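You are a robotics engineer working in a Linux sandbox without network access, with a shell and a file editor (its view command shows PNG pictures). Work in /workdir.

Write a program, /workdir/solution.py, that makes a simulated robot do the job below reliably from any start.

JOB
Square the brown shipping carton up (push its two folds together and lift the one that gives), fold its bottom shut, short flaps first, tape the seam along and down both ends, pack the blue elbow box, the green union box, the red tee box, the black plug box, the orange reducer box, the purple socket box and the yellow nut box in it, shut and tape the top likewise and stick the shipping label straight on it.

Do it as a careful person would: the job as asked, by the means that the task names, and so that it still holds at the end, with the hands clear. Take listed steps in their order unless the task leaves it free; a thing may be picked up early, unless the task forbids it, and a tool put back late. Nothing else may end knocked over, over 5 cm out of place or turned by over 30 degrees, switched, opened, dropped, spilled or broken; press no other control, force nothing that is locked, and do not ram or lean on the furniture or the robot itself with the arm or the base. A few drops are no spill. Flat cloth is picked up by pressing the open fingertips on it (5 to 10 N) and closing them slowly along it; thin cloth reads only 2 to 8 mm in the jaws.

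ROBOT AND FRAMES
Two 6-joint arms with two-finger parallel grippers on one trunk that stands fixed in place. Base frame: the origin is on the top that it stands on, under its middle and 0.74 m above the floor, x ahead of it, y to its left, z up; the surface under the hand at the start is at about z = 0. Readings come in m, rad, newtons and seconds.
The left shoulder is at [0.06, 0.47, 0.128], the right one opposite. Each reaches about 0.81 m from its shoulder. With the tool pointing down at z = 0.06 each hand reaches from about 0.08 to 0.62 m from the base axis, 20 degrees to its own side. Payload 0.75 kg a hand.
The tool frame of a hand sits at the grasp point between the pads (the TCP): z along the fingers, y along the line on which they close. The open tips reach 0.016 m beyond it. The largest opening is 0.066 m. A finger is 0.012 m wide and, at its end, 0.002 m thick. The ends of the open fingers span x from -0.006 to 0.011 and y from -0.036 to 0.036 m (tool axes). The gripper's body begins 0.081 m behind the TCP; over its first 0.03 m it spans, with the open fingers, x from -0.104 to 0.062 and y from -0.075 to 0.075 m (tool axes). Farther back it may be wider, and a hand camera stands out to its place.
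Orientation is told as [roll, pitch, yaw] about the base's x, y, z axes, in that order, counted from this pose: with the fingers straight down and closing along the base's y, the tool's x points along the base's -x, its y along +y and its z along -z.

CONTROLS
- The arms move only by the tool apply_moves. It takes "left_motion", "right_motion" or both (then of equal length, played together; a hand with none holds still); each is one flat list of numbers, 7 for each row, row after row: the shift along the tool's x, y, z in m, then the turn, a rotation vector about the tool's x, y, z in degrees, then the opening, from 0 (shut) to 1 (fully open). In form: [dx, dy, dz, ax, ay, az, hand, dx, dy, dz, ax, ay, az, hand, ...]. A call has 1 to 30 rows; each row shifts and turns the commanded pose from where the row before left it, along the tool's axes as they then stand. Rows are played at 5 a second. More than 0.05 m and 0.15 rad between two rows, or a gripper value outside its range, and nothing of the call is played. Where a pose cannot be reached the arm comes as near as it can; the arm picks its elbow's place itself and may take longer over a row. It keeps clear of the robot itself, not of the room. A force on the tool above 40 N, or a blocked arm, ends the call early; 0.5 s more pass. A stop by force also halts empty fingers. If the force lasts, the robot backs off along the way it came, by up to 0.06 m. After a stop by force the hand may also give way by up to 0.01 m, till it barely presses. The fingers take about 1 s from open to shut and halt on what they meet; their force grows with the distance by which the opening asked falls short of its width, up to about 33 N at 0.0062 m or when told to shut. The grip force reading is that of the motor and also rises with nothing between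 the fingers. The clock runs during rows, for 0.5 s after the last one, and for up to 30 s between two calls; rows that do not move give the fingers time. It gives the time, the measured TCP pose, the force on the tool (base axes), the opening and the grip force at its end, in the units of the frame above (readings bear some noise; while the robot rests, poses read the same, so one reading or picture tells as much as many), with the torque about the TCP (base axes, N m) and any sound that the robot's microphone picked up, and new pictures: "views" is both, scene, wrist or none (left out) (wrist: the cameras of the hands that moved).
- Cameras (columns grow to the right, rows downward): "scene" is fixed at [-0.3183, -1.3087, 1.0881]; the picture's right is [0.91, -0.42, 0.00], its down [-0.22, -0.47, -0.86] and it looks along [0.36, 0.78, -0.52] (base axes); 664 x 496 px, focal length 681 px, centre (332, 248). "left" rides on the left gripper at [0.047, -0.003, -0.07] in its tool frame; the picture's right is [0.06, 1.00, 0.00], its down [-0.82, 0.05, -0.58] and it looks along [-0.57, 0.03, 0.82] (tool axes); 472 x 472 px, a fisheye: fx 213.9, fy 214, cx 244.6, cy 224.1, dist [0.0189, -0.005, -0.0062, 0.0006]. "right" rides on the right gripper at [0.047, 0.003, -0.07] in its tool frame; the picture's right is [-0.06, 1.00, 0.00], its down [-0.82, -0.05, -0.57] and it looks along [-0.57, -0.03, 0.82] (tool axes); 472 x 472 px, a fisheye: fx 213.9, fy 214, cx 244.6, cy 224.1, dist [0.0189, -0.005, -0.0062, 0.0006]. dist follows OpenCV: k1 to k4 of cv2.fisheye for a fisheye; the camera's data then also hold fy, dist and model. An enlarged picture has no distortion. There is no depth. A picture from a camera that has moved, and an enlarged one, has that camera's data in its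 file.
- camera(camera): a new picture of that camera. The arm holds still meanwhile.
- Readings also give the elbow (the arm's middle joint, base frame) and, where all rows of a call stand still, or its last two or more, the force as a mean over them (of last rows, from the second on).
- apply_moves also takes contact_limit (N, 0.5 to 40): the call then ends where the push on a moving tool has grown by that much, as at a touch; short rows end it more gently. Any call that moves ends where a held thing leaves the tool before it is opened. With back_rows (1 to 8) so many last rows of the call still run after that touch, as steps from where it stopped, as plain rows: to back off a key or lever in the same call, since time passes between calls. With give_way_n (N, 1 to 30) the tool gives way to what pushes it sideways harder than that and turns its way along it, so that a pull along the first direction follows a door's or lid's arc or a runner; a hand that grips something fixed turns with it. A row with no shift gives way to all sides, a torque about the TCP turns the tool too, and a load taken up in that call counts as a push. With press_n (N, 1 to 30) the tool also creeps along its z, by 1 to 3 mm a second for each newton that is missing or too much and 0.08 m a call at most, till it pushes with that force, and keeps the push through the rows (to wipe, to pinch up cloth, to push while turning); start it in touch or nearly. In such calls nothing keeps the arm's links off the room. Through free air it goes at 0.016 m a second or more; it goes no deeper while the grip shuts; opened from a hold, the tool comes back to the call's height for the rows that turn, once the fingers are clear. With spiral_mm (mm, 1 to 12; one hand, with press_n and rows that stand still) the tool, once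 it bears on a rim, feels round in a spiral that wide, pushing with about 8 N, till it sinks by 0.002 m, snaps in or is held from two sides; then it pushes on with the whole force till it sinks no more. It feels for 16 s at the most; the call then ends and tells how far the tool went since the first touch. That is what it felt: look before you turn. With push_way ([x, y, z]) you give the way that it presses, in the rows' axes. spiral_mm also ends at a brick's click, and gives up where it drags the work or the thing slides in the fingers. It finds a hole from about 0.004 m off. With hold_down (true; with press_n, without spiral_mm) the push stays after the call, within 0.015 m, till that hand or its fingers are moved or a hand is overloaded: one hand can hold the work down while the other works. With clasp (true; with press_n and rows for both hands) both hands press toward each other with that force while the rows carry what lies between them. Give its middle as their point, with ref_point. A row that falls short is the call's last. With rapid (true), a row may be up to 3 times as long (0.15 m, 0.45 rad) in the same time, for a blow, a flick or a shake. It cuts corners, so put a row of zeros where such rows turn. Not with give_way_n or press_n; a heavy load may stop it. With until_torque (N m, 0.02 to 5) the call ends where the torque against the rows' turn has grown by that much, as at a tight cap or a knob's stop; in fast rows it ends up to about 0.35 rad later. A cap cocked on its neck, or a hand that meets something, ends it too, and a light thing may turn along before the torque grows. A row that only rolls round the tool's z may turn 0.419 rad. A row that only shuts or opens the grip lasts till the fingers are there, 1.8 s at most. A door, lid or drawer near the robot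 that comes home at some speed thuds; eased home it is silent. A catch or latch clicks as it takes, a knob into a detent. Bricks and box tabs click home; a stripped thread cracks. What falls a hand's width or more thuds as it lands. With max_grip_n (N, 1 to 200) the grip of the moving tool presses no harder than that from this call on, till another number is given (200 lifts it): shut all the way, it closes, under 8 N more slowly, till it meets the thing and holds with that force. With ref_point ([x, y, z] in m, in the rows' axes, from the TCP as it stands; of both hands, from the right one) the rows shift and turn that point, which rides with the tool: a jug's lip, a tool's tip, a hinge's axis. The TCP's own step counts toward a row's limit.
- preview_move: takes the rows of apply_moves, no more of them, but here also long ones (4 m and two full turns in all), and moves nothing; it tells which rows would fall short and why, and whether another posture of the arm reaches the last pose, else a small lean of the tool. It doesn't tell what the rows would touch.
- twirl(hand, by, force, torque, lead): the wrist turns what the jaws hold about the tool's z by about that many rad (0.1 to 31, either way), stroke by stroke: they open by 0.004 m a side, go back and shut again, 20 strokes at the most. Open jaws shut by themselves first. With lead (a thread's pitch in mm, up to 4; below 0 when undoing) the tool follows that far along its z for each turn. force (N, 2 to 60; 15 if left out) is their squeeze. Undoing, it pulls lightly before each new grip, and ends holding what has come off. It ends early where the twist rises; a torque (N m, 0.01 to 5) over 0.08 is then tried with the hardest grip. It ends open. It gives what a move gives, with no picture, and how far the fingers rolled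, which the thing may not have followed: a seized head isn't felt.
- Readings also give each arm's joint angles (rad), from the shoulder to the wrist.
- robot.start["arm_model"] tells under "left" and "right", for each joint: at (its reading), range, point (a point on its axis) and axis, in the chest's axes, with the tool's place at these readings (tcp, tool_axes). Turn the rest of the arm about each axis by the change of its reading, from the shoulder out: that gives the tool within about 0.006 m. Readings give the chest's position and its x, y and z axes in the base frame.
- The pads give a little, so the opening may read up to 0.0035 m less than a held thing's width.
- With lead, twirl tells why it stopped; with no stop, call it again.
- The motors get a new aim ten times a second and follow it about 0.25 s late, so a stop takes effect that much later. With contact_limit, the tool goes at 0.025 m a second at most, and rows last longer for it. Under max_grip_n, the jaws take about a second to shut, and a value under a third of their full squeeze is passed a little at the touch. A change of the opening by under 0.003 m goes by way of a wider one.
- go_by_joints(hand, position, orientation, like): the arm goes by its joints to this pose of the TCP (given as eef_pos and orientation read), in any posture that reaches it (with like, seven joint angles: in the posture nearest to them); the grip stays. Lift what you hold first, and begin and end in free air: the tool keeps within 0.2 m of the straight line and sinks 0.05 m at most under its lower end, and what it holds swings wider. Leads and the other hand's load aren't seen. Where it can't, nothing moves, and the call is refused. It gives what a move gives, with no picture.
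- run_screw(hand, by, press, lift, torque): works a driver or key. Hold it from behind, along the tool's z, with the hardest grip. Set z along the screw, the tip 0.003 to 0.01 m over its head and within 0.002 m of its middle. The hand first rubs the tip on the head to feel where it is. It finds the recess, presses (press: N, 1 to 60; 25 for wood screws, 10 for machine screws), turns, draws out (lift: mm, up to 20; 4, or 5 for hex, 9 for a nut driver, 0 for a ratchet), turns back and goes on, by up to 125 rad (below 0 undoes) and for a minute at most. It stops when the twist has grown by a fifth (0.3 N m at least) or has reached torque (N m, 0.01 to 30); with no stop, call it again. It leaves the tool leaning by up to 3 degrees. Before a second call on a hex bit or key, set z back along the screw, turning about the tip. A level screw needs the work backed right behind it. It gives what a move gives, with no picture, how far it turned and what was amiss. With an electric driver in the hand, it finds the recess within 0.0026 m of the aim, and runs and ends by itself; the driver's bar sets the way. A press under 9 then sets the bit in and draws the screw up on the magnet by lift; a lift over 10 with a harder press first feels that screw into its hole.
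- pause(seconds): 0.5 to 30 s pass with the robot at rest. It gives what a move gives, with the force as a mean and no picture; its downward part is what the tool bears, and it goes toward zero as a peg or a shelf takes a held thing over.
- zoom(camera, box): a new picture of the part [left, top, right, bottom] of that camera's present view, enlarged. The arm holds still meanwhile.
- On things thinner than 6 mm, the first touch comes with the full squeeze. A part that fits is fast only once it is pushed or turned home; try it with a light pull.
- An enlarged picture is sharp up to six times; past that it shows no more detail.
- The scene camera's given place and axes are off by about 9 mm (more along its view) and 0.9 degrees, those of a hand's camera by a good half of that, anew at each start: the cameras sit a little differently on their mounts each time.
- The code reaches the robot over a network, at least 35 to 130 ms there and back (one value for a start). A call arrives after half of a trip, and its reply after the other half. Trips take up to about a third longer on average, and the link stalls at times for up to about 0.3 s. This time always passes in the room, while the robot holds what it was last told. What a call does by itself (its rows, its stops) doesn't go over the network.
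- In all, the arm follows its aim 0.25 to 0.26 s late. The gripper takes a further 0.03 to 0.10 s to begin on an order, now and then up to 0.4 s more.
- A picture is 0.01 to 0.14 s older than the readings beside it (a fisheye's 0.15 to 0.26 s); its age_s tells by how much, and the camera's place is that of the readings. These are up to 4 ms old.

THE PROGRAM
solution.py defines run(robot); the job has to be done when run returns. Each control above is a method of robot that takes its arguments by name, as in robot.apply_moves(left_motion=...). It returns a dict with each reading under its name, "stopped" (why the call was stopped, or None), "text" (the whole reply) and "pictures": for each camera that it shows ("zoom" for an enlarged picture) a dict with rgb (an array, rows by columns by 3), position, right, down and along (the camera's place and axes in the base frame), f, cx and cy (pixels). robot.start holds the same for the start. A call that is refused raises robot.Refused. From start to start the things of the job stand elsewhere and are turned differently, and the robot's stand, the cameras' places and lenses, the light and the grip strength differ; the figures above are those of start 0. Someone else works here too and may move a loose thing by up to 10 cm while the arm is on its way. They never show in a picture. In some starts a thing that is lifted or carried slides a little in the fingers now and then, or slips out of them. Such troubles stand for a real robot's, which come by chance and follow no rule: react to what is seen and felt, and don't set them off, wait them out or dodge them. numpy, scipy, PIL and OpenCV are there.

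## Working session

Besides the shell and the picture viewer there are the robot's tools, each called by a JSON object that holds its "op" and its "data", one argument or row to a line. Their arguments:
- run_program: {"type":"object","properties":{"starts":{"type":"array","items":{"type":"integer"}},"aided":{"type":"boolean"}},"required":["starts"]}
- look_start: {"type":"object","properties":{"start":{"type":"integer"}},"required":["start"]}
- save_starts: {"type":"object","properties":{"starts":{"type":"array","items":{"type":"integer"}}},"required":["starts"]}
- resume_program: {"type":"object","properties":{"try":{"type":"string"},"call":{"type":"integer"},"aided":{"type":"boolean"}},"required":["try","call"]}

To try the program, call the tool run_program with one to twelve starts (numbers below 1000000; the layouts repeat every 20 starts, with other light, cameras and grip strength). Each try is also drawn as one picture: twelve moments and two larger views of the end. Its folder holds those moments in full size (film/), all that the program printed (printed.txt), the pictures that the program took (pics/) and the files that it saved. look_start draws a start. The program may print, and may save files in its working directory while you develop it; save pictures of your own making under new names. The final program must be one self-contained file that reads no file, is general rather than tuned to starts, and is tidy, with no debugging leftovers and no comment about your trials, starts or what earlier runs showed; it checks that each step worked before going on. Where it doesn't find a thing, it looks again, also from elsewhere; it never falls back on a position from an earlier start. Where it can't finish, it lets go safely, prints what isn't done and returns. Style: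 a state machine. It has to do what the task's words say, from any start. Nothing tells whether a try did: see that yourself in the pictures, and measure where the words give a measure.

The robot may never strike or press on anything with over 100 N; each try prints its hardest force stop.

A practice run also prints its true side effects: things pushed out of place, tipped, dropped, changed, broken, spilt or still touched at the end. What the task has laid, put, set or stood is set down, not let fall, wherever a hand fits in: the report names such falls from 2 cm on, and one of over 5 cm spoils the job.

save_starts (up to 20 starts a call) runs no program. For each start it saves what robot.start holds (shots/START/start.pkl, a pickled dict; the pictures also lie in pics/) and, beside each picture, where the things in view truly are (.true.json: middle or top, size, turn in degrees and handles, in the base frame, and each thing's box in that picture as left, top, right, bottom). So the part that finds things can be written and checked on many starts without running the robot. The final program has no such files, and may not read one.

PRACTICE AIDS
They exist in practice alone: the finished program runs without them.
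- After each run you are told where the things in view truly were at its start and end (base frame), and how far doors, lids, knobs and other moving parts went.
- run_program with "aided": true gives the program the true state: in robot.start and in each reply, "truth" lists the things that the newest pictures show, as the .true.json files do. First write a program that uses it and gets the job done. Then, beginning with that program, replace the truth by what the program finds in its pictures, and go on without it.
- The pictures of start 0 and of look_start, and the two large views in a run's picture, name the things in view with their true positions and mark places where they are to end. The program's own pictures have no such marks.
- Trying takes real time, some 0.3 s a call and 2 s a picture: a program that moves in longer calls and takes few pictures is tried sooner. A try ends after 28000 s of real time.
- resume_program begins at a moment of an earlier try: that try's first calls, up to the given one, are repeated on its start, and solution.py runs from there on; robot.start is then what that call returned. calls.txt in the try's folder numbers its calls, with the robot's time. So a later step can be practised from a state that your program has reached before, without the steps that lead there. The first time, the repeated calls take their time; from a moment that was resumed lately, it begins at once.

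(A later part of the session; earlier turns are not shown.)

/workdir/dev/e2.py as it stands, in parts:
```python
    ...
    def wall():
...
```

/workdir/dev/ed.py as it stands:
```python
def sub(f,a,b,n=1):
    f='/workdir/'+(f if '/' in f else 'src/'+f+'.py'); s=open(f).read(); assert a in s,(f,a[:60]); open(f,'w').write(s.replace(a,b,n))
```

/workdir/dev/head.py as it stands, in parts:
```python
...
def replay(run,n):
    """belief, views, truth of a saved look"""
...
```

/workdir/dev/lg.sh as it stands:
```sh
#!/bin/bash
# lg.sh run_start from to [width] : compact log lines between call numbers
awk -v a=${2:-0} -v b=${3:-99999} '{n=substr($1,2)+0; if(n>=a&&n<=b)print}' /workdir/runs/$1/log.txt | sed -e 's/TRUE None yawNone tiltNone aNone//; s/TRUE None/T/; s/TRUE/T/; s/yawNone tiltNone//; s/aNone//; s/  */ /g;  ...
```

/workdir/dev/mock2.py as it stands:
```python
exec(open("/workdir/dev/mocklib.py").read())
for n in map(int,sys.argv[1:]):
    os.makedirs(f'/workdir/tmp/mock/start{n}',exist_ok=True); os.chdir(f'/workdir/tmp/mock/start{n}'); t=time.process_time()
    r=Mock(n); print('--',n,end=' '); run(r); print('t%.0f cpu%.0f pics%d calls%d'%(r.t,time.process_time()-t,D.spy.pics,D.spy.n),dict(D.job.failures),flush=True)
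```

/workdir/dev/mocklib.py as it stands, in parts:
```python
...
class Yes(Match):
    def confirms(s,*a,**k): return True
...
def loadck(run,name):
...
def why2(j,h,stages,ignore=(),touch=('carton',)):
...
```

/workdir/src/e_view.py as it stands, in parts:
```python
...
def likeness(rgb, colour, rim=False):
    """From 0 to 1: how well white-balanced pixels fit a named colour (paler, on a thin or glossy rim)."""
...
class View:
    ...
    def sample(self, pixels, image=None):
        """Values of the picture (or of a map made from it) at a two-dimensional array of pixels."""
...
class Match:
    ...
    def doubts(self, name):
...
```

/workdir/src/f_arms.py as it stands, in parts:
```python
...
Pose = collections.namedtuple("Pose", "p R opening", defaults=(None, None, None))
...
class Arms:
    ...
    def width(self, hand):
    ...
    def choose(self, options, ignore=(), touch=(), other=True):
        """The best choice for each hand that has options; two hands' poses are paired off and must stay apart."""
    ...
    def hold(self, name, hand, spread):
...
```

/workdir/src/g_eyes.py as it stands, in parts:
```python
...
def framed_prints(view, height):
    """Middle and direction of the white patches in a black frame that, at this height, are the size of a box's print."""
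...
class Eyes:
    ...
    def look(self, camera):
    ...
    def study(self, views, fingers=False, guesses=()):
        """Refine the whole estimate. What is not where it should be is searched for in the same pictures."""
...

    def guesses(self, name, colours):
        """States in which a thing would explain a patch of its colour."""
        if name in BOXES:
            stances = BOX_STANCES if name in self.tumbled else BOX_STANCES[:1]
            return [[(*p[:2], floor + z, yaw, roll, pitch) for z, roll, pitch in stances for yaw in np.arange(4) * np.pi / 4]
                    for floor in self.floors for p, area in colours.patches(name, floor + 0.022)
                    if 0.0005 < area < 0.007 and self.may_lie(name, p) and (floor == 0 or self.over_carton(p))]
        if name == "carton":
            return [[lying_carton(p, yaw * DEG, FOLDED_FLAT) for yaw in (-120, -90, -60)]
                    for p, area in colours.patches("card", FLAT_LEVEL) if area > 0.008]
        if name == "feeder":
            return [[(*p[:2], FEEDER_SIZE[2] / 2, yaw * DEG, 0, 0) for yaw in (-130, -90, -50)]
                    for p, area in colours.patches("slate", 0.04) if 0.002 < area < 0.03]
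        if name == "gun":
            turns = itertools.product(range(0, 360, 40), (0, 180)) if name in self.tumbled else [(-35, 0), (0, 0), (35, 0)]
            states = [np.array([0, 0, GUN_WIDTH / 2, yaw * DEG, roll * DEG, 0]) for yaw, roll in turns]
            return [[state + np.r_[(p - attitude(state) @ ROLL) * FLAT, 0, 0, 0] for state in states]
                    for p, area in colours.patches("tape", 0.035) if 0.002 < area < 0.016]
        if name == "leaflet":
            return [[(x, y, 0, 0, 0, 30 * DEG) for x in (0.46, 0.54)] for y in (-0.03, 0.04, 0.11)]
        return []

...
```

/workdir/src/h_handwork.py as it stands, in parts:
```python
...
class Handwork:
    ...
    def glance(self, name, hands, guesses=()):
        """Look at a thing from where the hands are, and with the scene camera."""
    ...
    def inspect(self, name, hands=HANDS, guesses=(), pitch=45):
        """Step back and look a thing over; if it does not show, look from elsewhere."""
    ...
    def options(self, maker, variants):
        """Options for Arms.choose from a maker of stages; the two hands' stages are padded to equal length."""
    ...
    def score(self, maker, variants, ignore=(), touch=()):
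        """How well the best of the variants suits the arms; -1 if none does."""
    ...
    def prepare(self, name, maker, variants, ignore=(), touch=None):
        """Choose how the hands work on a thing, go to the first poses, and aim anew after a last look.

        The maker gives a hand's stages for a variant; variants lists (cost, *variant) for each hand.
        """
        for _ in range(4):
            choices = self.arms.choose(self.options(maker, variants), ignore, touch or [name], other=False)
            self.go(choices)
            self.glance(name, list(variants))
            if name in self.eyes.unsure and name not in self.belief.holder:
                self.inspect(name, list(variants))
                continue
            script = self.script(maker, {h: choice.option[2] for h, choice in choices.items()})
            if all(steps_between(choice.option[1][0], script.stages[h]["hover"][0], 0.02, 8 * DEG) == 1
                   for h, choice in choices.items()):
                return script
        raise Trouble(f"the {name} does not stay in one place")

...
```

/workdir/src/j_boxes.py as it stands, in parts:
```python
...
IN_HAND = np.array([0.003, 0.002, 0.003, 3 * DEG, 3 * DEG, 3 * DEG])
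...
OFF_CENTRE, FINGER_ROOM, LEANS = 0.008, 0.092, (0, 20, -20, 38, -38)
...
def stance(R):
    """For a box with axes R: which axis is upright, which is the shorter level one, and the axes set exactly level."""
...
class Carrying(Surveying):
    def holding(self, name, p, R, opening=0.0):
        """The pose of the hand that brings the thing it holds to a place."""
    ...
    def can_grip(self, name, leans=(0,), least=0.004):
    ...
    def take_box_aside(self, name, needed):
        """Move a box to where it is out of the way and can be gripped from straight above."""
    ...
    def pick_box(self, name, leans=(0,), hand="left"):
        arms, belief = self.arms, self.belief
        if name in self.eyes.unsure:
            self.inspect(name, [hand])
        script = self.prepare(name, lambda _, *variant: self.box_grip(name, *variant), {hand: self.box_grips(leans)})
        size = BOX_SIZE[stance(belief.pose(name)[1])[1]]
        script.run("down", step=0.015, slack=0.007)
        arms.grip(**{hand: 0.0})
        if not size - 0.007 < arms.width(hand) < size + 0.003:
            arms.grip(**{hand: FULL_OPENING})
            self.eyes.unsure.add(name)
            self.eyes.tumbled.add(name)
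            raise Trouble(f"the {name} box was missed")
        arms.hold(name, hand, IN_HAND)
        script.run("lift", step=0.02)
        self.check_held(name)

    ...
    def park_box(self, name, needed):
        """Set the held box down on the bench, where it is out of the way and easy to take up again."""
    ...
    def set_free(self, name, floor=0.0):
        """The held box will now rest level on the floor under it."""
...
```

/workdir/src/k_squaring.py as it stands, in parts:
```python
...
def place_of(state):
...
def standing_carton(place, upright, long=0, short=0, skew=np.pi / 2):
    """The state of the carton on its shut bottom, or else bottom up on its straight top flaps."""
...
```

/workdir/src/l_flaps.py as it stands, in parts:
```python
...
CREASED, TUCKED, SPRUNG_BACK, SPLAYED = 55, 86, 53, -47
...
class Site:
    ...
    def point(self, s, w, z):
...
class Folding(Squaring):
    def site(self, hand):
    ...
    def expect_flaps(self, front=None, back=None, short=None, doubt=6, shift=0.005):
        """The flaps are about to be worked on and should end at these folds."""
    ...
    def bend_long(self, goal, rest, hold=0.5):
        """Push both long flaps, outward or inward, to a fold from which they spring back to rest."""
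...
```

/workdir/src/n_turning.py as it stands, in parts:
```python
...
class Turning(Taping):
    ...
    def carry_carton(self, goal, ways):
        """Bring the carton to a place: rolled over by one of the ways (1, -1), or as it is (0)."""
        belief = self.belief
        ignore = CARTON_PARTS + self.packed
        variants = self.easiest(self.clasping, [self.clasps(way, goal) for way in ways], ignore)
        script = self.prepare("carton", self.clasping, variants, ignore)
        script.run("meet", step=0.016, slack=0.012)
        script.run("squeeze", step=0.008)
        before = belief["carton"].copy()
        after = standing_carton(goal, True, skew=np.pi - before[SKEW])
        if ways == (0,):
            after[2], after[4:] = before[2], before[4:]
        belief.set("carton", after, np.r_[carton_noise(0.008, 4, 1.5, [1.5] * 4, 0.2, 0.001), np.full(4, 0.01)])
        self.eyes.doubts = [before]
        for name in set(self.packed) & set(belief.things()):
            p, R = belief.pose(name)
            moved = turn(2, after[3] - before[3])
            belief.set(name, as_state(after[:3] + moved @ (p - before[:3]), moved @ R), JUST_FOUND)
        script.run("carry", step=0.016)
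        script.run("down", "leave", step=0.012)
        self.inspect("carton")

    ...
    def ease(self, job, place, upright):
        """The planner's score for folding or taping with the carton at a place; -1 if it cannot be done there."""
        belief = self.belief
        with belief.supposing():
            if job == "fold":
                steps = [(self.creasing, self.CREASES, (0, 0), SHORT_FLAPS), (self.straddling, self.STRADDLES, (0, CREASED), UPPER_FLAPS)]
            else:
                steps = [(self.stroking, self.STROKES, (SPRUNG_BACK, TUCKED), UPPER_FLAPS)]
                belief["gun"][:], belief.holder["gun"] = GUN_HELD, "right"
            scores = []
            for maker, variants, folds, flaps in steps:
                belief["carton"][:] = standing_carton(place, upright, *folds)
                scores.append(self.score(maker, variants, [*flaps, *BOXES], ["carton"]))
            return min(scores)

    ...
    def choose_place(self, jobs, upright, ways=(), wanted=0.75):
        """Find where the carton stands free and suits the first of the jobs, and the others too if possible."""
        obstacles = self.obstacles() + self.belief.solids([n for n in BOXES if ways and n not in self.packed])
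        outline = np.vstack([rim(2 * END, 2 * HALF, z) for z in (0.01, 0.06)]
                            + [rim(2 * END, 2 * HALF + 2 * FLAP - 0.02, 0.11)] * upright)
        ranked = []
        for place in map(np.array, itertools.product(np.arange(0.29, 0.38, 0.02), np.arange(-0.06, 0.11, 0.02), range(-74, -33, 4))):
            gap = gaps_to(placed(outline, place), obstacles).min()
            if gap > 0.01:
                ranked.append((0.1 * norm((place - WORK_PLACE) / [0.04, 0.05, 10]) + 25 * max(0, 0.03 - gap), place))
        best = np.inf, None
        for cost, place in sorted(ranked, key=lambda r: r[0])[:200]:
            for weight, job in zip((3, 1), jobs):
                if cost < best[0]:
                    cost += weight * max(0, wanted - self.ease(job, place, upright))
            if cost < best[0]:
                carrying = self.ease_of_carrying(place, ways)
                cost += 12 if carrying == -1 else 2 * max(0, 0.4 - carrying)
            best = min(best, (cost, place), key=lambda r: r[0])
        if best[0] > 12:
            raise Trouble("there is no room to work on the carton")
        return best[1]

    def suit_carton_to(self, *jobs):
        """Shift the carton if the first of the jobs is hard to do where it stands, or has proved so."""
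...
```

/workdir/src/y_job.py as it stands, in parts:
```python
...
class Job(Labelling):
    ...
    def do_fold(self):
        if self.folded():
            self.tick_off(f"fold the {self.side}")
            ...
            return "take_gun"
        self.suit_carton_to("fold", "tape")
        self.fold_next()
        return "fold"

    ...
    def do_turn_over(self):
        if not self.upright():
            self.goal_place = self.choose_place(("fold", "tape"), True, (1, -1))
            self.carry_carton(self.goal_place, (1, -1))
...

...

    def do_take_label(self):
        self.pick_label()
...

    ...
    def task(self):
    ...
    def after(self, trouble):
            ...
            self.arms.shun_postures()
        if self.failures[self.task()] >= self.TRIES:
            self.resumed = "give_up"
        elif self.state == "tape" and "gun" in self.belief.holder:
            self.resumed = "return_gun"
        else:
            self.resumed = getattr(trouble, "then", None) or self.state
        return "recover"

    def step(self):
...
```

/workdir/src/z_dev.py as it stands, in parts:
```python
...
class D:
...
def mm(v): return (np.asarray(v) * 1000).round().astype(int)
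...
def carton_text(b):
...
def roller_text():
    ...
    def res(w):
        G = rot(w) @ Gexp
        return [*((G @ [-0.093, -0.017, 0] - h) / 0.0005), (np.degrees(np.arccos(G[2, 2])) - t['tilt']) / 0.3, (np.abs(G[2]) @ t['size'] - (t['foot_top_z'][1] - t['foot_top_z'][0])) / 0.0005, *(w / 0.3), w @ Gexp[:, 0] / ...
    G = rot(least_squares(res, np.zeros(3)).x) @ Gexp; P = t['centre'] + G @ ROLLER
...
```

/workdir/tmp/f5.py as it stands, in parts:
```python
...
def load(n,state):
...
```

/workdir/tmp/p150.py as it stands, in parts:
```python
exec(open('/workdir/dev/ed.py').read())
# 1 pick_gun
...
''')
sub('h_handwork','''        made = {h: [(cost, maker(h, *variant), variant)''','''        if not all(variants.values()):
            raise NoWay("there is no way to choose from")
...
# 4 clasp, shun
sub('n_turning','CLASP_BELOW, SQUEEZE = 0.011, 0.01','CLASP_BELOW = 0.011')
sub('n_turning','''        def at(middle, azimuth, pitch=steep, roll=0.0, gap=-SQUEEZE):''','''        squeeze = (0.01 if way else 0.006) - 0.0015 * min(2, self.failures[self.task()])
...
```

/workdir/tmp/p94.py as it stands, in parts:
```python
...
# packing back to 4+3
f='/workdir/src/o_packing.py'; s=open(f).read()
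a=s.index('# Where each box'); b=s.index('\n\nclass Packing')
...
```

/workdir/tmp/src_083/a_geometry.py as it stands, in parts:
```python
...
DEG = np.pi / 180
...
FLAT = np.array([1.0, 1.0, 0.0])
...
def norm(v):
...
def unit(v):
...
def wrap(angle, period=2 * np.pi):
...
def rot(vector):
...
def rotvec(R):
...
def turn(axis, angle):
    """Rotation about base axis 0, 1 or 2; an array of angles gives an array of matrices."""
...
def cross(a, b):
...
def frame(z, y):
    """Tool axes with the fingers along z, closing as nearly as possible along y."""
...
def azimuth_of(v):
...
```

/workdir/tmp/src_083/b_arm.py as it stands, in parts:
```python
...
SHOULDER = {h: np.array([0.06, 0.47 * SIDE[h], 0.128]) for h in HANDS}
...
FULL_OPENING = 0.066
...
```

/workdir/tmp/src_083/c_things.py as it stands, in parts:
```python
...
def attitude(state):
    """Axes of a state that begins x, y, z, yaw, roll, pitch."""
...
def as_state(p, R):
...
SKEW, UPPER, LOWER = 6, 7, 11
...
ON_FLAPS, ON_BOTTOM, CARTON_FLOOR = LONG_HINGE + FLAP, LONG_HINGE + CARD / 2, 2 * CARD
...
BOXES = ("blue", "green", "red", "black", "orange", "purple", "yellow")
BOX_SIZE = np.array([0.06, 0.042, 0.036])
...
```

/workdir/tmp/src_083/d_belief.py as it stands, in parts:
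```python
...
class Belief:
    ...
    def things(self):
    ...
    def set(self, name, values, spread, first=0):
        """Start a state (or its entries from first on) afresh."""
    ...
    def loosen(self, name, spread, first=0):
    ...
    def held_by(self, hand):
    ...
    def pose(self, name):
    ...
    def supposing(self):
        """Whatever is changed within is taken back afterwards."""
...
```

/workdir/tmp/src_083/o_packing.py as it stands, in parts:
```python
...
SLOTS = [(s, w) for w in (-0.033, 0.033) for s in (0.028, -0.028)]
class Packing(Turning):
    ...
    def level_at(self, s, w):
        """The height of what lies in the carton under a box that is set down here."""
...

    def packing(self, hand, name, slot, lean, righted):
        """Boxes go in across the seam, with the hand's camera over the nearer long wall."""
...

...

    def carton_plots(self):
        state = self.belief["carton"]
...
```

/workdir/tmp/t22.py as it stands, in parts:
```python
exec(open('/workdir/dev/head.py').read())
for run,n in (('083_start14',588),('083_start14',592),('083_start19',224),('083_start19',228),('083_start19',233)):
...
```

```bash
cd /workdir && dev/lg.sh 083_start18 352 392 170 | cut -c1-150 | sed 's/T yaw.*//; s/T \[.*//'; dev/lg.sh 083_start11 276 315 170 | sed 's/T yaw.*//; s/T \[.*//'; ls runs/083_start18/looks | grep -E '^3[6-9].*jpg' | tr '\n' ' '
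```

```text
#353 t694 look l 0.1s gre 47/47[,7,1,-1] 
#354 t696 down l[-1 1 -1] w41 
#355 t697 open l[-2 0 -2] w54 
#356 t699 leave l[0 0 0] w54 
#357 t699 look l 0.1s red 14/18[12,1,0] 
#357 t699 ===== pack cpu 51 pics 126 real 1163
#357 t699 go l 0.99 [-1, 0, 0.07] q[-1. -0.2 2.3 -0. 1.1 -1. ]
#361 t702 look ls 0.2s car 96/100 
#362 t704 down l[-1 0 0] w66 
#364 t708 apply_moves STOP stopped in row 4 (left hand): the held thing left the tool;  stopped in row 4 (left hand): the held thing left the tool; 
#364 t708 TROUBLE check_loads:1303 < play:1290 < follow:1322 < run:1676 < script_run:3461 < pick_box:2038 < pack_box:2980 < do_pack:3221 :: the green 
#364 t708 ===== recover cpu 51 pics 128 real 1174
#364 t708 ===== pack cpu 51 pics 128 real 1174
#364 t708 go l 0.98 q[-1. -0.1 1.8 -0. 1. 0. ] r 0.98 q[1. -0.2 1.8 -0. 1. 0. ]
#371 t713 look lrs 0.3s car 452/478 blu 6/15 gre 19/40[,8,12,12] UNSURE ['green']
#371 t713 go l 0.82 q[0.2 -0.9 2.4 -0.5 1.7 1.6]
#374 t717 found green [192 247 21] [1. 90. -0.]
#374 t717 look ls 0.9s car 132/134 
#374 t717 ===== pack cpu 53 pics 133 real 1190
#374 t717 go l 0.96 [1, 0, 0.07] q[-1.1 -0.2 2.3 -0. 1.1 2.1]
#377 t721 look ls 0.2s car 84/87 
#378 t724 down l[0 0 1] w66 
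#380 t727 TROUBLE pick_box:2036 < pack_box:2980 < do_pack:3221 :: the green box was missed
#380 t727 ===== recover cpu 53 pics 135 real 1202
#381 t728 l[-1 1 1] w66 
#381 t728 ===== pack cpu 53 pics 135 real 1203
#381 t728 go l 0.97 q[-1. -0.1 1.8 -0. 1. 0. ] r 1.00 q[1. -0.2 1.8 -0. 1. 0. ]
#385 t732 look lrs 0.3s car 446/490 blu 7/15 
#385 t732 go l 0.98 [-1, 0, 0.07] q[-1. -0.2 2.3 -0. 1.1 -1. ]
#388 t736 look ls 0.2s car 96/96 
#389 t738 down l[0 -1 1] w66 
#391 t741 TROUBLE pick_box:2036 < pack_box:2980 < do_pack:3221 :: the green box was missed
#391 t741 ===== recover cpu 54 pics 140 real 1224
#392 t743 l[-1 1 0] w66 
#392 t743 ===== give_up cpu 54 pics 140 real 1225
#276 t578 open l[1 1 -4] w54 
#277 t580 leave l[2 -1 3] w54 
#278 t580 found blue [342 -16 26] [35. -0. 0.]
#278 t580 look l 0.6s car 98/112 lea 11/16 
#278 t580 ===== pack cpu 38 pics 99 real 968
#278 t580 go l 0.94 [1, 0, 0.07] q[-0.1 -0.4 2.4 -0. 1.1 -0.2]
#282 t587 look ls 0.2s gre 51/102[-45,25,0] 
#283 t589 down l[0 -2 -1] w66 
#285 t592 TROUBLE pick_box:2036 < pack_box:2980 < do_pack:3221 :: the green box was missed
#285 t592 ===== recover cpu 38 pics 101 real 982
#286 t594 l[0 -2 -1] w66 
#286 t594 ===== pack cpu 38 pics 101 real 983
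#286 t594 go l 0.98 q[-1.1 -0. 1.7 0. 1. -0. ] r 0.99 q[1. -0.3 1.9 -0. 1. 0. ]
#291 t599 look lrs 1.8s car 389/443 gun 4/9 UNSURE ['green']
#291 t599 go l 0.87 q[-0.1 -1. 2.3 -0. 1.6 -0. ]
#294 t606 found green [327 430 21] [9. 90. -0.]
#294 t606 look ls 1.1s car 23/24 
#294 t606 ===== pack cpu 41 pics 106 real 1006
#294 t606 go l 0.98 [-1, 0, 0.07] q[-0.2 -0.2 2.2 -0. 1.1 -0.3]
#297 t609 look ls 0.2s car 18/18 
#298 t611 down l[1 -1 -1] w66 
#300 t614 TROUBLE pick_box:2036 < pack_box:2980 < do_pack:3221 :: the green box was missed
#300 t614 ===== recover cpu 42 pics 108 real 1017
#301 t615 l[2 -1 -1] w66 
#301 t615 ===== pack cpu 42 pics 108 real 1018
#301 t615 go l 0.98 q[-1.1 -0. 1.7 0. 1. -0. ] r 1.00 q[1. -0.3 1.9 -0. 1. 0. ]
#305 t618 look lrs 0.4s car 378/442 gun 3/8 UNSURE ['green']
#305 t618 go l 0.87 q[-0.2 -0.8 2.2 -0. 1.4 -0. ]
#308 t623 look ls 0.2s car 48/48 
#308 t623 ===== pack cpu 43 pics 113 real 1031
#308 t623 go l 0.99 [-1, 0, 0.07] q[-0.2 -0.2 2.2 -0. 1.1 -0.3]
#311 t626 look ls 0.2s car 19/19 
#312 t627 down l[1 1 -2] w66 
#314 t630 TROUBLE pick_box:2036 < pack_box:2980 < do_pack:3221 :: the green box was missed
#314 t630 ===== recover cpu 43 pics 115 real 1042
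#315 t632 l[2 1 0] w66 
#315 t632 ===== give_up cpu 43 pics 115 real 1044
361_l.jpg 361_s.jpg 371_l.jpg 371_r.jpg 371_s.jpg 374_l.jpg 374_s.jpg 377_l.jpg 377_s.jpg 385_l.jpg 385_r.jpg 385_s.jpg 388_l.jpg 388_s.jpg 
```

```bash
cd /workdir && grep -n "BOX_SIZE\b.*=\|PRINT_AT.*=\|CARTON_FLOOR.*=" src/c_things.py; cat runs/08[03]_start*/log.txt | grep -E " lift +l\[" | sed 's/.* w\([0-9]*\).*/\1/' | sort -n | uniq -c | tr '\n' ';'; python3 - <<'E'
exec(open('/workdir/dev/head.py').read())
for run,n in (('083_start18',374),('083_start18',388),('083_start11',294),('083_start11',282)):
    e,views,truth,k=replay(run,n); t=[v for k_,v in truth.items() if k_.startswith('green')][0]; print(t['centre'],t['yaw'],t['tilt'],t['foot_top_z'],t['n'])
E
dev/lg.sh 083_start17 326 345 200 | sed 's/T yaw.*//; s/T \[.*//'; dev/lg.sh 083_start19 274 292 200 | sed 's/T yaw.*//; s/T \[.*//'
```

```text
73:ON_FLAPS, ON_BOTTOM, CARTON_FLOOR = LONG_HINGE + FLAP, LONG_HINGE + CARD / 2, 2 * CARD
131:BOX_SIZE = np.array([0.06, 0.042, 0.036])
132:PRINT_AT = np.array([0, -0.006, 0.018])
     67 41;     42 42;[0.184, 0.249, 0.018] 0.0 0 [0.0, 0.036] 374
[0.184, 0.247, 0.018] 0.0 0 [0.0, 0.036] 388
[0.329, 0.424, 0.018] -171.0 0 [0.0, 0.036] 294
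[0.308, 0.432, 0.018] -171.0 0 [0.0, 0.036] 282
#329 t653 look ls 0.2s car 182/200 
#330 t655 down l[1 4 1] w66 
#332 t658 lift l[0 3 -1] w41 
#333 t658 look l 0.1s car 52/62 red 45/51[-2,2,0] ora 23/34 
#333 t658 go l 0.06 ['red', (-0.028, -0.033), 0, 1] q[-1. 0.4 1.1 -0. 1.3 -1.7]
#336 t663 look ls 0.3s car 298/319 gre 12/19 red 74/77[1,2,0] 
#337 t667 apply_moves STOP stopped in row 10 (left hand): the force on the tool passed its limit at 42 N ();  stopped in row 10 (left hand): the force on the tool passed its limit at 42 N (); 
#337 t667 TROUBLE follow:1324 < run:1676 < script_run:3461 < pack_box:2988 < do_pack:3221 :: a move was stopped: stopped in row 10 (left hand): the force on the tool passed its limit at 42 N (); 
#337 t667 ===== recover cpu 50 pics 122 real 1121
#338 t668 above l[-1 0 9] w41 
#338 t668 ===== pack cpu 50 pics 122 real 1124
#338 t668 go r 0.98 q[1. -0.2 1.8 -0. 1. 0. ]
#343 t673 look rs 0.4s car 297/312 gre 10/22 red 24/28[0,1,2] 
#343 t673 go l 0.10 ['red', (-0.028, -0.033), 0, 1] q[-1. 0.4 1.1 -0. 1.3 -1.7]
#277 t638 look ls 0.2s car 68/74 fee 23/33 
#278 t640 down l[0 2 -1] w66 
#280 t643 lift l[0 2 -2] w42 
#281 t643 look l 0.1s car 7/9 blu 50/58[,2,2,-2] 
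#281 t643 go l 0.14 ['blue', (-0.028, 0.033), 0, 1] q[-1.1 0.8 0.4 0. 1.6 1.7]
#284 t648 look ls 0.2s car 321/333 blu 77/84[,3,-2,-1] 
#284 t648 TROUBLE follow:1319 < run:1676 < script_run:3461 < pack_box:2988 < do_pack:3221 :: the left arm cannot follow the path
#284 t648 ===== recover cpu 60 pics 102 real 1082
#284 t648 ===== pack cpu 60 pics 102 real 1082
#284 t648 go r 0.99 q[1. -0.3 2. -0. 1. 0. ]
#288 t654 look rs 0.3s car 291/310 blu 33/37[,4,-1,-1] 
#288 t654 go l 0.20 ['blue', (-0.028, 0.033), 0, 1] q[-1.1 0.8 0.4 0.1 1.6 1.7]
#291 t656 look ls 0.2s car 235/241 blu 69/69[,3,-2,0] 
#292 t659 above l[1 3 -4] w42 
```

```bash
cd /workdir && cat > tmp/t23.py <<'E'
exec(open('/workdir/dev/mocklib.py').read())
for run,ck in (('083_start17','337_recover'),('083_start12','374_recover'),('083_start19','284_recover')):
    j=loadck(run,ck); b=j.belief; j.arms.shunned=[]; name=b.held_by('left'); print(run,name,carton_text(b),[round(j.level_at(*s),3) for s in SLOTS])
    for slot in SLOTS:
        for lean in (0,10):
            st=j.packing('left',name,slot,lean,1); print('  ',slot,lean,why2(j,'left',st,touch=['carton',*j.packed]).split(' | ')[0:2])
E
python3 tmp/t23.py 2>&1 | cut -c1-230; grep -n -B1 -A12 "BODY\|HAND_BALLS" src/b_arm.py | sed -n 1,40p | cut -c1-200
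```

```text
083_start17 red carton [333   3  52] [-51   0   0] sk93 up[-50  -2 -50   1] [np.float64(0.043), 0.008, np.float64(0.043), 0.008]
   (0.028, -0.033) 0 ["m0.18 j2@above1 step0.6 g12@down0 (pose3 ball19 ('carton', 5) 12)", "m-0.08 j3@hover0 step0.6 g12@down0 (pose3 ball19 ('carton', 5) 12)"]
   (0.028, -0.033) 10 ["m0.54 j1@down0 step0.3 g35@down0 (pose3 ball19 ('carton', 5) 35)", "m-0.08 j3@hover0 step6.2 g35@down0 (pose3 ball19 ('carton', 5) 35)"]
   (-0.028, -0.033) 0 ["m0.57 j1@down0 step0.2 g2@above1 (pose2 ball18 ('carton', 7) 2)", "m-0.08 j3@hover0 step6.3 g2@above1 (pose2 ball18 ('carton', 7) 2)"]
   (-0.028, -0.033) 10 ["m0.70 j1@down0 step0.2 g-16@above1 (pose2 ball18 ('carton', 7) -16)", "m-0.06 j3@hover0 step6.2 g-16@above1 (pose2 ball18 ('carton', 7) -16)"]
   (0.028, 0.033) 0 ["m0.32 j2@above1 step0.4 g7@down0 (pose3 ball18 ('carton', 5) 7)", "m-0.09 j3@hover0 step0.4 g7@down0 (pose3 ball18 ('carton', 5) 7)"]
   (0.028, 0.033) 10 ["m0.57 j1@down0 step0.3 g29@down0 (pose3 ball22 ('carton', 6) 29)", "m-0.06 j3@hover0 step6.2 g29@down0 (pose3 ball22 ('carton', 6) 29)"]
   (-0.028, 0.033) 0 ["m0.60 j1@down0 step0.2 g2@down0 (pose3 ball22 ('carton', 6) 2)", "m-0.08 j3@hover0 step0.2 g2@down0 (pose3 ball22 ('carton', 6) 2)"]
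   (-0.028, 0.033) 10 ["m0.73 j1@down0 step0.2 g-12@above1 (pose2 ball19 ('carton', 7) -12)", "m-0.07 j3@hover0 step6.2 g-12@above1 (pose2 ball19 ('carton', 7) -12)"]
083_start12 black carton [335   2  52] [-50   0   0] sk93 up[-50   0 -51   1] [np.float64(0.044), np.float64(0.044), np.float64(0.044), 0.008]
   (0.028, -0.033) 0 ["m0.01 j2@above1 step0.7 g8@down0 (pose3 ball19 ('carton', 5) 8)", "m-0.07 j3@down0 step0.7 g8@down0 (pose3 ball19 ('carton', 5) 8)"]
   (0.028, -0.033) 10 ["m0.49 j1@down0 step0.3 g29@down0 (pose3 ball19 ('carton', 5) 29)", "m-0.07 j3@above1 step0.3 g29@down0 (pose3 ball19 ('carton', 5) 29)"]
   (-0.028, -0.033) 0 ["m0.56 j1@down0 step0.2 g2@down0 (pose3 ball18 ('carton', 7) 2)", "m-0.07 j3@above0 step0.2 g2@down0 (pose3 ball18 ('carton', 7) 2)"]
   (-0.028, -0.033) 10 ["m0.70 j1@down0 step0.2 g-14@down0 (pose3 ball18 ('carton', 7) -14)", "m-0.07 j3@above1 step0.2 g-14@down0 (pose3 ball18 ('carton', 7) -14)"]
   (0.028, 0.033) 0 ["m0.21 j2@above1 step0.5 g4@down0 (pose3 ball18 ('carton', 5) 4)", "m-0.08 j3@down0 step0.5 g4@down0 (pose3 ball18 ('carton', 5) 4)"]
   (0.028, 0.033) 10 ["m0.52 j1@down0 step0.3 g25@down0 (pose3 ball18 ('carton', 5) 25)", "m-0.07 j3@above1 step0.3 g25@down0 (pose3 ball18 ('carton', 5) 25)"]
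   (-0.028, 0.033) 0 ["m0.56 j1@down0 step0.2 g0@down0 (pose3 ball22 ('carton', 6) 0)", "m-0.08 j3@above1 step0.2 g0@down0 (pose3 ball22 ('carton', 6) 0)"]
   (-0.028, 0.033) 10 ["m0.68 j1@down0 step0.2 g-11@above1 (pose2 ball19 ('carton', 7) -11)", "m-0.07 j3@above1 step0.2 g-11@above1 (pose2 ball19 ('carton', 7) -11)"]
083_start19 blue carton [332 -62  53] [-71   0   0] sk93 up[-48  -2 -49   1] [0.008, 0.008, 0.008, 0.008]
   (0.028, -0.033) 0 ["out of reach [('above', 0), ('above', 1), ('down', 0), ('open', 0), ('open', 1), ('leave', 0)]"]
   (0.028, -0.033) 10 ["m0.19 j2@above1 step0.4 g5@down0 (pose3 ball22 ('carton', 4) 5)", "m-0.06 j3@above1 step0.4 g5@down0 (pose3 ball22 ('carton', 4) 5)"]
   (-0.028, -0.033) 0 ["m0.29 j2@hover0 step0.2 g0@above1 (pose2 ball18 ('carton', 7) 0)", "m-0.06 j3@above1 step0.2 g0@above1 (pose2 ball18 ('carton', 7) 0)"]
   (-0.028, -0.033) 10 ["m0.52 j1@down0 step0.2 g-17@above1 (pose2 ball18 ('carton', 7) -17)", "m-0.05 j3@above1 step0.2 g-17@above1 (pose2 ball18 ('carton', 7) -17)"]
   (0.028, 0.033) 0 ["out of reach [('hover', 0), ('above', 0), ('above', 1), ('down', 0), ('open', 0), ('open', 1), ('leave', 0), ('leave', 1)]"]
   (0.028, 0.033) 10 ["out of reach [('above', 0), ('above', 1), ('down', 0), ('open', 0), ('open', 1), ('leave', 0)]"]
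   (-0.028, 0.033) 0 ["out of reach [('hover', 0), ('above', 0), ('leave', 0), ('leave', 1)]"]
   (-0.028, 0.033) 10 ["m0.45 j1@down0 step0.2 g-10@above1 (pose2 ball19 ('carton', 7) -10)", "m-0.06 j3@above1 step0.2 g-10@above1 (pose2 ball19 ('carton', 7) -10)"]
78-                         [0.004, 0.015, -0.032, 0.018], [0.004, 0.021, -0.06, 0.023]])
79:BODY_BALLS = np.array([[0, 0.055, -0.1, 0.021], [0, -0.055, -0.1, 0.021], [0, 0.02, -0.104, 0.025],
80-                       [0, -0.02, -0.104, 0.025], [0.044, 0, -0.088, 0.019], [-0.045, 0, -0.11, 0.027],
81-                       [-0.079, 0, -0.108, 0.026], [0, 0, -0.148, 0.037]])
82-UPPER_BALLS, ARM_BALLS, FINGERS, LOAD = 3, 10, slice(10, 18), slice(26, None)
83-
84-
85-def arm_balls(hand, q, opening, carried=()):
86-    """Balls (x, y, z, radius) that cover an arm, its hand and what it holds, for an array of postures."""
87-    elbow, wrist, tcp, frames = links(hand, np.atleast_2d(q))
88:    own = np.vstack([FINGER_BALLS, FINGER_BALLS * [1, -1, 1, 1], BODY_BALLS, *carried])
89-    apart = np.outer(np.r_[[0.5] * 4, [-0.5] * 4, np.zeros(len(own) - 8)], Y)
90-    local = own[:, :3] + np.reshape(opening, (-1, 1, 1)) * apart
91-    centres = [SHOULDER[hand] + t * frames[1][..., 2] for t in (0.09, 0.16, 0.23)]
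92-    centres += [elbow + frames[1] @ [-0.04, side, 0] for side in (-0.022, 0.022)]
93-    centres += [elbow + t * (wrist - elbow) for t in np.linspace(0.12, 1, 5)]
94-    centres = np.concatenate([np.stack(centres, axis=1), tcp[:, None] + local @ frames[5].transpose(0, 2, 1)], axis=1)
95-    radii = np.r_[0.03, 0.028, 0.028, 0.04, 0.04, 0.04, 0.033, 0.033, 0.036, 0.04, own[:, 3]]
96-    return np.concatenate([centres, np.broadcast_to(radii[:, None], centres.shape[:2] + (1,))], axis=2)
97-
98-
99-def ball_gaps(a, b):
100-    """Least gap between two sets of balls, per posture."""
```

```bash
cd /workdir && cat > tmp/p151.py <<'E'
exec(open('/workdir/dev/ed.py').read())
s=open('/workdir/src/o_packing.py').read()
a=s.index('    def packing(self'); b=s.index('    def carton_plots')
s=s[:a]+'''    def packing(self, hand, name, slot, floor, lean, nod, righted):
        """Boxes go in across the seam, with the hand's camera over the nearer long wall. The hand may lean
        along the seam, to pass between the short flaps, and nod, to keep its camera off the long one."""
        site, (s, w) = self.site("left"), slot
        down = frame(-Z, np.sign(w) * site.R[:, 0])
        held = down @ attitude(self.belief[name])
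        _, narrow, level = stance(held)
        level = turn(2, wrap(azimuth_of(site.R[:, 0]) - azimuth_of(level[:, narrow]), 180) * DEG) @ level
        spot = site.point(s, w, 0) * FLAT
        R = rot(site.R @ [nod * np.sign(w), -lean, 0] * DEG) @ rot(righted * rotvec(level @ held.T)) @ held
        place = self.holding(name, spot + (floor + np.abs(R[2]) @ BOX_SIZE / 2 + 0.003) * Z, R)
        opened = min(FULL_OPENING, self.arms.width(hand) + 0.012)
        outward = cross(unit((spot - SHOULDER[hand]) * FLAT), Z) * DEG
        hover = Pose(site.middle * FLAT + 0.235 * Z, rot((26 - lean / 2) * outward) @ place.R, 0.0)
        above = Pose(place.p * FLAT + 0.145 * Z, rot((8 - lean / 4) * outward) @ place.R, 0.0)
        near = [Pose(place.p * FLAT + max(z, place.p[2] + 0.02) * Z, place.R, 0.0) for z in (0.105, 0.06)]
        return {"hover": [hover], "above": [above, *near], "down": [place], "open": [place._replace(opening=opened)] * 2,
                "leave": [pose._replace(opening=opened) for pose in (near[0], above, hover)]}

    @staticmethod
    def packings(name, slots, floors, rightings=(1, 0.5, 0)):
        return {"left": [(20 * (floor - min(floors)) + 0.02 * k + np.hypot(lean, nod) / 45 + 0.5 * (1 - righted),
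                          name, slot, floor, lean, nod, righted)
                         for k, (slot, floor) in enumerate(zip(slots, floors)) if floor < min(floors) + 0.02
                         for lean in ((0, 5, 10, 15) if slot[0] > 0 else (-8, -4, 0, 4))
                         for nod in (0, 3, 6) for righted in rightings]}

    def ease_of_packing(self):
        """The planner's score for the least handy slot, with a box held squarely."""
        belief = self.belief
        belief["carton"][UPPER:LOWER] = np.array([SPLAYED, 0] * 2) * DEG
        belief.absent.update(BOXES[1:])
        belief[BOXES[0]][:], belief.holder[BOXES[0]] = [-OFF_CENTRE, 0, BOX_SIZE[2] / 2 - 0.002, 0, np.pi, 0], "left"
        return min(self.score(self.packing, self.packings(BOXES[0], [slot], [CARTON_FLOOR], [1]), touch=["carton"]) for slot in SLOTS)

    def pack_box(self, name):
        belief = self.belief
        if name not in belief.holder:
            if name in self.eyes.unsure:
                return self.inspect(name, ["left"])
            if not self.can_grip(name):
                return self.take_box_aside(name, self.carton_plots())
            self.pick_box(name)
        belief.loosen(name, IN_HAND * [1, 0.2, 1, 0.3, 0.3, 3])
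        variants = self.packings(name, SLOTS, [self.level_at(*slot) for slot in SLOTS])
        script = self.prepare("carton", self.packing, variants, touch=["carton", *self.packed])
        script.run("above", step=0.02, slack=0.012)
        script.run("down", step=0.012)
        self.set_free(name, script.variants["left"][2])
        script.run("open", "leave", step=0.025)
        view = self.eyes.look("left")
        if self.eyes.study([view]).confirms(name) or self.eyes.glimpses(name, view):
            self.eyes.unsure.discard(name)
        else:
            self.inspect(name, ["left"], pitch=80)

'''+s[b:]
open('/workdir/src/o_packing.py','w').write(s)
sub('g_eyes','''    def guesses(self, name, colours):''','''    def glimpses(self, name, view):
        """Whether a box's colour shows where the box should be; the black one has its print instead."""
        p, R = self.belief.pose(name)
        top = p + np.abs(R[2]) @ BOX_SIZE / 2 * Z
        if name == "black":
            return any(norm(middle - p[:2]) < 0.025 for middle, _ in framed_prints(view, top[2]))
        grid = np.linspace(-0.035, 0.035, 25)
        pixels = view.pixels(top + np.array([[(x, y, 0) for x in grid] for y in grid]))
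        return likeness(view.sample(pixels), name).mean() > 0.1

    def guesses(self, name, colours):''')
sub('h_handwork','''            self.glance(name, list(variants))
            if name in self.eyes.unsure and''','''            if self.glance(name, list(variants)).doubts(name):
                self.glance(name, list(variants))
            if name in self.eyes.unsure and''')
sub('j_boxes','''        size = BOX_SIZE[stance(belief.pose(name)[1])[1]]
''','')
sub('j_boxes','''        if not size - 0.007 < arms.width(hand) < size + 0.003:''','''        if not BOX_SIZE[2] - 0.005 < arms.width(hand) < BOX_SIZE[1] + 0.003:''')
sub('j_boxes','''        arms.hold(name, hand, IN_HAND)
        script.run("lift", step=0.02)''','''        p, R = belief.pose(name)
        if abs(arms.width(hand) + 0.0005 - BOX_SIZE[stance(R)[1]]) > 0.004:
            R = R @ turn(0, -np.pi / 2)
            belief[name][:] = as_state(p * FLAT + BOX_SIZE[stance(R)[0]] / 2 * Z, R)
        arms.hold(name, hand, IN_HAND)
        script.run("lift", step=0.02)''')
sub('n_turning','''        """The planner's score for folding or taping with the carton at a place; -1 if it cannot be done there."""
        belief = self.belief
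        with belief.supposing():
''','''        """The planner's score for packing, folding or taping with the carton at a place; -1 if it cannot be done there."""
        belief = self.belief
        with belief.supposing():
            if job == "pack":
                belief["carton"][:] = standing_carton(place, upright, SPLAYED)
                return self.ease_of_packing()
''')
sub('o_packing','''        belief["carton"][UPPER:LOWER] = np.array([SPLAYED, 0] * 2) * DEG
''','')
E
python3 tmp/p151.py; sed -n '/def snapshot/,/def things/p' src/d_belief.py; cat > tmp/t23.py <<'E'
exec(open('/workdir/dev/mocklib.py').read())
for run,ck in (('083_start17','337_recover'),('083_start12','374_recover'),('083_start19','284_recover')):
    j=loadck(run,ck); b=j.belief; j.arms.shunned=[]; name=b.held_by('left'); print(run,name,carton_text(b),mm(b[name][:3]),(b[name][3:]/DEG).round())
    for slot in SLOTS:
        t=time.time()
        try:
            c=j.arms.choose(j.options(j.packing,j.packings(name,[slot],[0.008])),touch=['carton',*j.packed],other=False)['left']
            print('  ',round(c.score,2),c.option[2][1:],why2(j,'left',j.packing('left',*c.option[2]),touch=['carton',*j.packed]).split(' | ')[0],round(time.time()-t,2))
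        except NoWay: print('   noway',slot)
    t=time.time(); print('  ease',j.ease('pack',place_of(b['carton']),True),time.time()-t)
for y in (-0.06,-0.03,0,0.03,0.06):
    print(y,[[round(float(j.ease('pack',np.array([x,y,a]),True)),2) for a in (-70,-55,-40)] for x in (0.29,0.33,0.37)])
E
python3 tmp/t23.py 2>&1 | cut -c1-230
```

```text
    def snapshot(self):
        return self.mean.copy(), self.cov.copy()

    def restore(self, snapshot):
        self.mean, self.cov = snapshot[0].copy(), snapshot[1].copy()


083_start17 red carton [333   3  52] [-51   0   0] sk93 up[-50  -2 -50   1] [ 2  0 19] [ -1. 179.   1.]
   0.67 [(0.028, -0.033), 0.008, 5, 6, 1] m0.45 j1@down0 step0.4 g17@down0 (pose4 ball22 ('carton', 4) 17) 0.05
   0.65 [(-0.028, -0.033), 0.008, -8, 6, 1] m0.47 j1@down0 step0.2 g17@down0 (pose4 ball22 ('carton', 4) 17) 0.05
   0.62 [(0.028, 0.033), 0.008, 5, 6, 1] m0.45 j1@down0 step0.3 g16@down0 (pose4 ball22 ('carton', 6) 16) 0.04
   0.57 [(-0.028, 0.033), 0.008, -8, 6, 1] m0.48 j1@down0 step0.2 g16@down0 (pose4 ball22 ('carton', 6) 16) 0.05
  ease 0.26657808625438495 0.08228754997253418
083_start12 black carton [335   2  52] [-50   0   0] sk93 up[-50   0 -51   1] [ 2  0 10] [   0. -180.   -1.]
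   0.32 [(0.028, -0.033), 0.008, 5, 6, 1] m0.39 j1@down0 step0.4 g10@down0 (pose4 ball24 ('carton', 6) 10) 0.06
   0.33 [(-0.028, -0.033), 0.008, -4, 6, 1] m0.50 j1@down0 step0.2 g10@down0 (pose4 ball24 ('carton', 6) 10) 0.07
   0.36 [(0.028, 0.033), 0.008, 5, 6, 1] m0.39 j1@down0 step0.3 g11@down0 (pose4 ball24 ('carton', 4) 11) 0.06
   0.36 [(-0.028, 0.033), 0.008, -4, 6, 1] m0.49 j1@down0 step0.2 g10@down0 (pose4 ball24 ('carton', 4) 10) 0.06
  ease 0.2722151751871847 0.07603001594543457
083_start19 blue carton [332 -62  53] [-71   0   0] sk93 up[-48  -2 -49   1] [ 7  1 14] [  -1. -182.   -1.]
   0.21 [(0.028, -0.033), 0.008, 15, 3, 1] m0.34 j1@down0 step0.3 g11@down0 (pose4 ball22 ('carton', 4) 11) 0.03
   0.14 [(-0.028, -0.033), 0.008, -4, 0, 1] m0.05 j2@above1 step0.3 g6@down0 (pose4 ball22 ('carton', 4) 6) 0.05
   0.01 [(0.028, 0.033), 0.008, 15, 3, 0.5] m0.12 j2@above1 step0.5 g13@down0 (pose4 ball22 ('carton', 6) 13) 0.03
   0.07 [(-0.028, 0.033), 0.008, 0, 6, 1] m0.04 j2@above1 step0.3 g6@down0 (pose4 ball24 ('carton', 4) 6) 0.04
  ease 0.06359567666741345 0.03946638107299805
-0.06 [[0.19, 0.18, 0.05], [0.06, 0.06, -1.0], [-1.0, -1.0, -1.0]]
-0.03 [[0.26, 0.25, 0.25], [0.21, 0.18, 0.18], [0.09, 0.06, 0.06]]
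0 [[0.25, 0.25, 0.25], [0.26, 0.25, 0.25], [0.21, 0.25, 0.18]]
0.03 [[0.25, 0.25, 0.24], [0.25, 0.25, 0.25], [0.26, 0.25, 0.25]]
0.06 [[0.25, 0.24, 0.24], [0.25, 0.25, 0.24], [0.25, 0.25, 0.25]]
```

```bash
cd /workdir && sed -n '/def supposing/,/def set/p' src/d_belief.py | head -20; cat > tmp/p152.py <<'E'
exec(open('/workdir/dev/ed.py').read())
sub('o_packing','[-OFF_CENTRE, 0, BOX_SIZE[2] / 2 - 0.002, 0, np.pi, 0]','[OFF_CENTRE / 2, 0, BOX_SIZE[2] / 2 - 0.002, 0, np.pi, 0]')
E
python3 tmp/p152.py; python3 tmp/t23.py 2>&1 | tail -5; cat dev/mock2.py dev/mock_extra.py | cut -c1-250
```

```text
    def supposing(self):
        """Whatever is changed within is taken back afterwards."""
        before, kept = self.snapshot(), (dict(self.holder), dict(self.load), set(self.absent))
        try:
            yield
        finally:
            self.restore(before)
            self.holder, self.load, self.absent = kept

    def snapshot(self):
        return self.mean.copy(), self.cov.copy()

    def restore(self, snapshot):
        self.mean, self.cov = snapshot[0].copy(), snapshot[1].copy()


-0.06 [[0.43, 0.42, 0.42], [0.19, 0.19, 0.12], [-1.0, -1.0, -1.0]]
-0.03 [[0.5, 0.5, 0.5], [0.43, 0.42, 0.42], [0.22, 0.2, 0.19]]
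0 [[0.5, 0.5, 0.49], [0.5, 0.5, 0.5], [0.51, 0.5, 0.49]]
0.03 [[0.5, 0.49, 0.49], [0.5, 0.5, 0.49], [0.5, 0.5, 0.5]]
0.06 [[0.5, 0.49, 0.49], [0.5, 0.49, 0.49], [0.5, 0.5, 0.49]]
exec(open("/workdir/dev/mocklib.py").read())
for n in map(int,sys.argv[1:]):
    os.makedirs(f'/workdir/tmp/mock/start{n}',exist_ok=True); os.chdir(f'/workdir/tmp/mock/start{n}'); t=time.process_time()
    r=Mock(n); print('--',n,end=' '); run(r); print('t%.0f cpu%.0f pics%d calls%d'%(r.t,time.process_time()-t,D.spy.pics,D.spy.n),dict(D.job.failures),flush=True)
def topview(job,plots=(),name='top'):
    im=np.full((300,440,3),255,np.uint8); S=380; px=lambda p:(int(260-(p[1]-0.03)*S),int(270-p[0]*S))
    def poly(sol,col,th=1):
        s,R,p=sol; P=np.array([px(c) for c in s.corners@R.T+p if c[2]<0.6]); cv2.polylines(im,[cv2.convexHull(P)],True,col,th)
    for x in (0,0.2,0.4,0.6): cv2.line(im,px((x,.7)),px((x,-.6)),(225,225,225))
    for y in (-.4,-.2,0,.2,.4,.6): cv2.line(im,px((0,y)),px((.7,y)),(225,225,225))
    for s in plots: poly(s,(200,200,0))
    for s in FIXTURES: poly(s,(0,0,0))
    for n in job.belief.things():
        if n in THINGS:
            for s in job.belief.solids([n]): poly(s,(255,0,0) if n in BOXES else (0,100,160) if n=='carton' else (0,140,0))
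    cv2.putText(im,str(D.start),(5,20),0,0.7,(0,0,0),2); cv2.rectangle(im,(0,0),(439,299),(0,0,0)); cv2.imwrite(name+'.png',im)
def _cb(j,needed,_f=Job.clear_boxes):
    try: _f(j,needed)
    finally:
        if j.state=='make_room': topview(j,needed)
Job.clear_boxes=_cb
```

```bash
cd /workdir && cat > tmp/p153.py <<'E'
exec(open('/workdir/dev/ed.py').read())
sub('n_turning','return self.ease_of_packing()','return self.ease_of_packing() + 0.25')
sub('n_turning','zip((3, 1), jobs)','zip((3, 1, 1.5), jobs)')
sub('y_job','''self.choose_place(("fold", "tape"), True, (1, -1))''','''self.choose_place(("fold", "tape", "pack"), True, (1, -1))''')
sub('y_job','''        self.suit_carton_to("fold", "tape")
        self.bend_long(-85''','''        self.suit_carton_to("fold", "tape", "pack")
        self.bend_long(-85''')
sub('y_job','''    def do_take_label(self):''','''    def do_reopen(self):
        """The left hand has found no way into the carton: see to its flaps and its place anew."""
        if self.belief.held_by("left"):
            self.park_box(self.belief.held_by("left"), self.carton_plots())
        self.expect_flaps(SPLAYED, SPLAYED, 0, doubt=10)
        self.inspect("carton")
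        self.suit_carton_to("pack", "fold")
        return "splay"

    def do_take_label(self):''')
sub('y_job','''        if self.failures[self.task()] >= self.TRIES:
            self.resumed = "give_up"
        elif self.state == "tape" and "gun" in self.belief.holder:
            self.resumed = "return_gun"
        else:
            self.resumed = getattr(trouble, "then", None) or self.state
        return "recover"
''','''        self.resumed = self.retry_from(trouble) if self.failures[self.task()] < self.TRIES else "give_up"
        return "recover"

    def retry_from(self, trouble):
        no_way = isinstance(trouble, NoWay)
        if self.state == "tape" and "gun" in self.belief.holder:
            return "return_gun"
        if self.state == "square" and no_way and self.belief["carton"][SKEW] < 7 * DEG:
            return "make_room"
        if self.state == "pack" and no_way and self.belief.held_by("left"):
            return "reopen"
        return getattr(trouble, "then", None) or self.state
''')
E
python3 tmp/p153.py; cat >> dev/mock_extra.py <<'E'
_jr=np.random.default_rng(json.load(open('/workdir/tmp/cfg.json')).get('seed',0))
def jolt(cls,name,xy,yaw):
    f=getattr(cls,name)
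    def g(j,*a,**k):
        r=f(j,*a,**k); c=j.belief['carton']; k_=D.cfg.get('jolt',0); d=_jr.normal(size=3)*[xy,xy,yaw*DEG]*k_
        for n in set(j.packed)&set(j.belief.things()):
            p,R=j.belief.pose(n); M=turn(2,d[2]); j.belief[n][:]=as_state(c[:3]+np.r_[d[:2],0]+M@(p-c[:3]),M@R)
        c[[0,1,3]]+=d; return r
    setattr(cls,name,g)
jolt(Folding,'review',0.004,2); jolt(Turning,'carry_carton',0.006,3); jolt(Squaring,'stand_up',0.006,3); jolt(Squaring,'square',0.008,3); jolt(Squaring,'slide_flat',0.004,1.5); jolt(Taping,'tape',0.008,4)
E
echo '{"truth":1,"snap":["peel","lay","draw","middle","tear"],"stop":[],"jolt":1,"seed":1}' > tmp/cfg.json
(timeout 560 python3 dev/mock2.py 0 1 2 3 4 5 6 7 8 9 > tmp/mockA.txt 2>&1 &  timeout 560 python3 dev/mock2.py 10 11 12 13 14 15 16 17 18 19 > tmp/mockB.txt 2>&1; wait); cat tmp/mockA.txt tmp/mockB.txt | cut -c1-200
```

```text
-- 0 The carton is packed, sealed and labelled.
t905 cpu20 pics194 calls360 {}
-- 1 The carton is packed, sealed and labelled.
t929 cpu47 pics194 calls365 {}
-- 2 The carton is packed, sealed and labelled.
t875 cpu18 pics182 calls342 {}
-- 3 The carton is packed, sealed and labelled.
t938 cpu39 pics188 calls356 {}
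-- 4 The carton is packed, sealed and labelled.
t835 cpu44 pics166 calls321 {}
-- 5 The carton is packed, sealed and labelled.
t898 cpu14 pics178 calls340 {}
-- 6 The carton is packed, sealed and labelled.
t877 cpu13 pics178 calls338 {}
-- 7 The carton is packed, sealed and labelled.
t882 cpu14 pics178 calls340 {}
-- 8 The carton is packed, sealed and labelled.
t890 cpu16 pics178 calls341 {}
-- 9 tape: the right arm has no way to do this
The carton is packed, sealed and labelled.
t949 cpu18 pics198 calls367 {('tape', 'bottom', 0): 1}
-- 10 The carton is packed, sealed and labelled.
t848 cpu14 pics173 calls328 {}
-- 11 The carton is packed, sealed and labelled.
t863 cpu17 pics173 calls329 {}
-- 12 The carton is packed, sealed and labelled.
t879 cpu16 pics183 calls340 {}
-- 13 The carton is packed, sealed and labelled.
t851 cpu15 pics168 calls322 {}
-- 14 The carton is packed, sealed and labelled.
t889 cpu16 pics184 calls346 {}
-- 15 The carton is packed, sealed and labelled.
t868 cpu45 pics177 calls334 {}
-- 16 The carton is packed, sealed and labelled.
t941 cpu62 pics201 calls365 {}
-- 17 The carton is packed, sealed and labelled.
t896 cpu38 pics177 calls337 {}
-- 18 The carton is packed, sealed and labelled.
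t874 cpu17 pics178 calls342 {}
-- 19 The carton is packed, sealed and labelled.
t826 cpu33 pics177 calls332 {}
```

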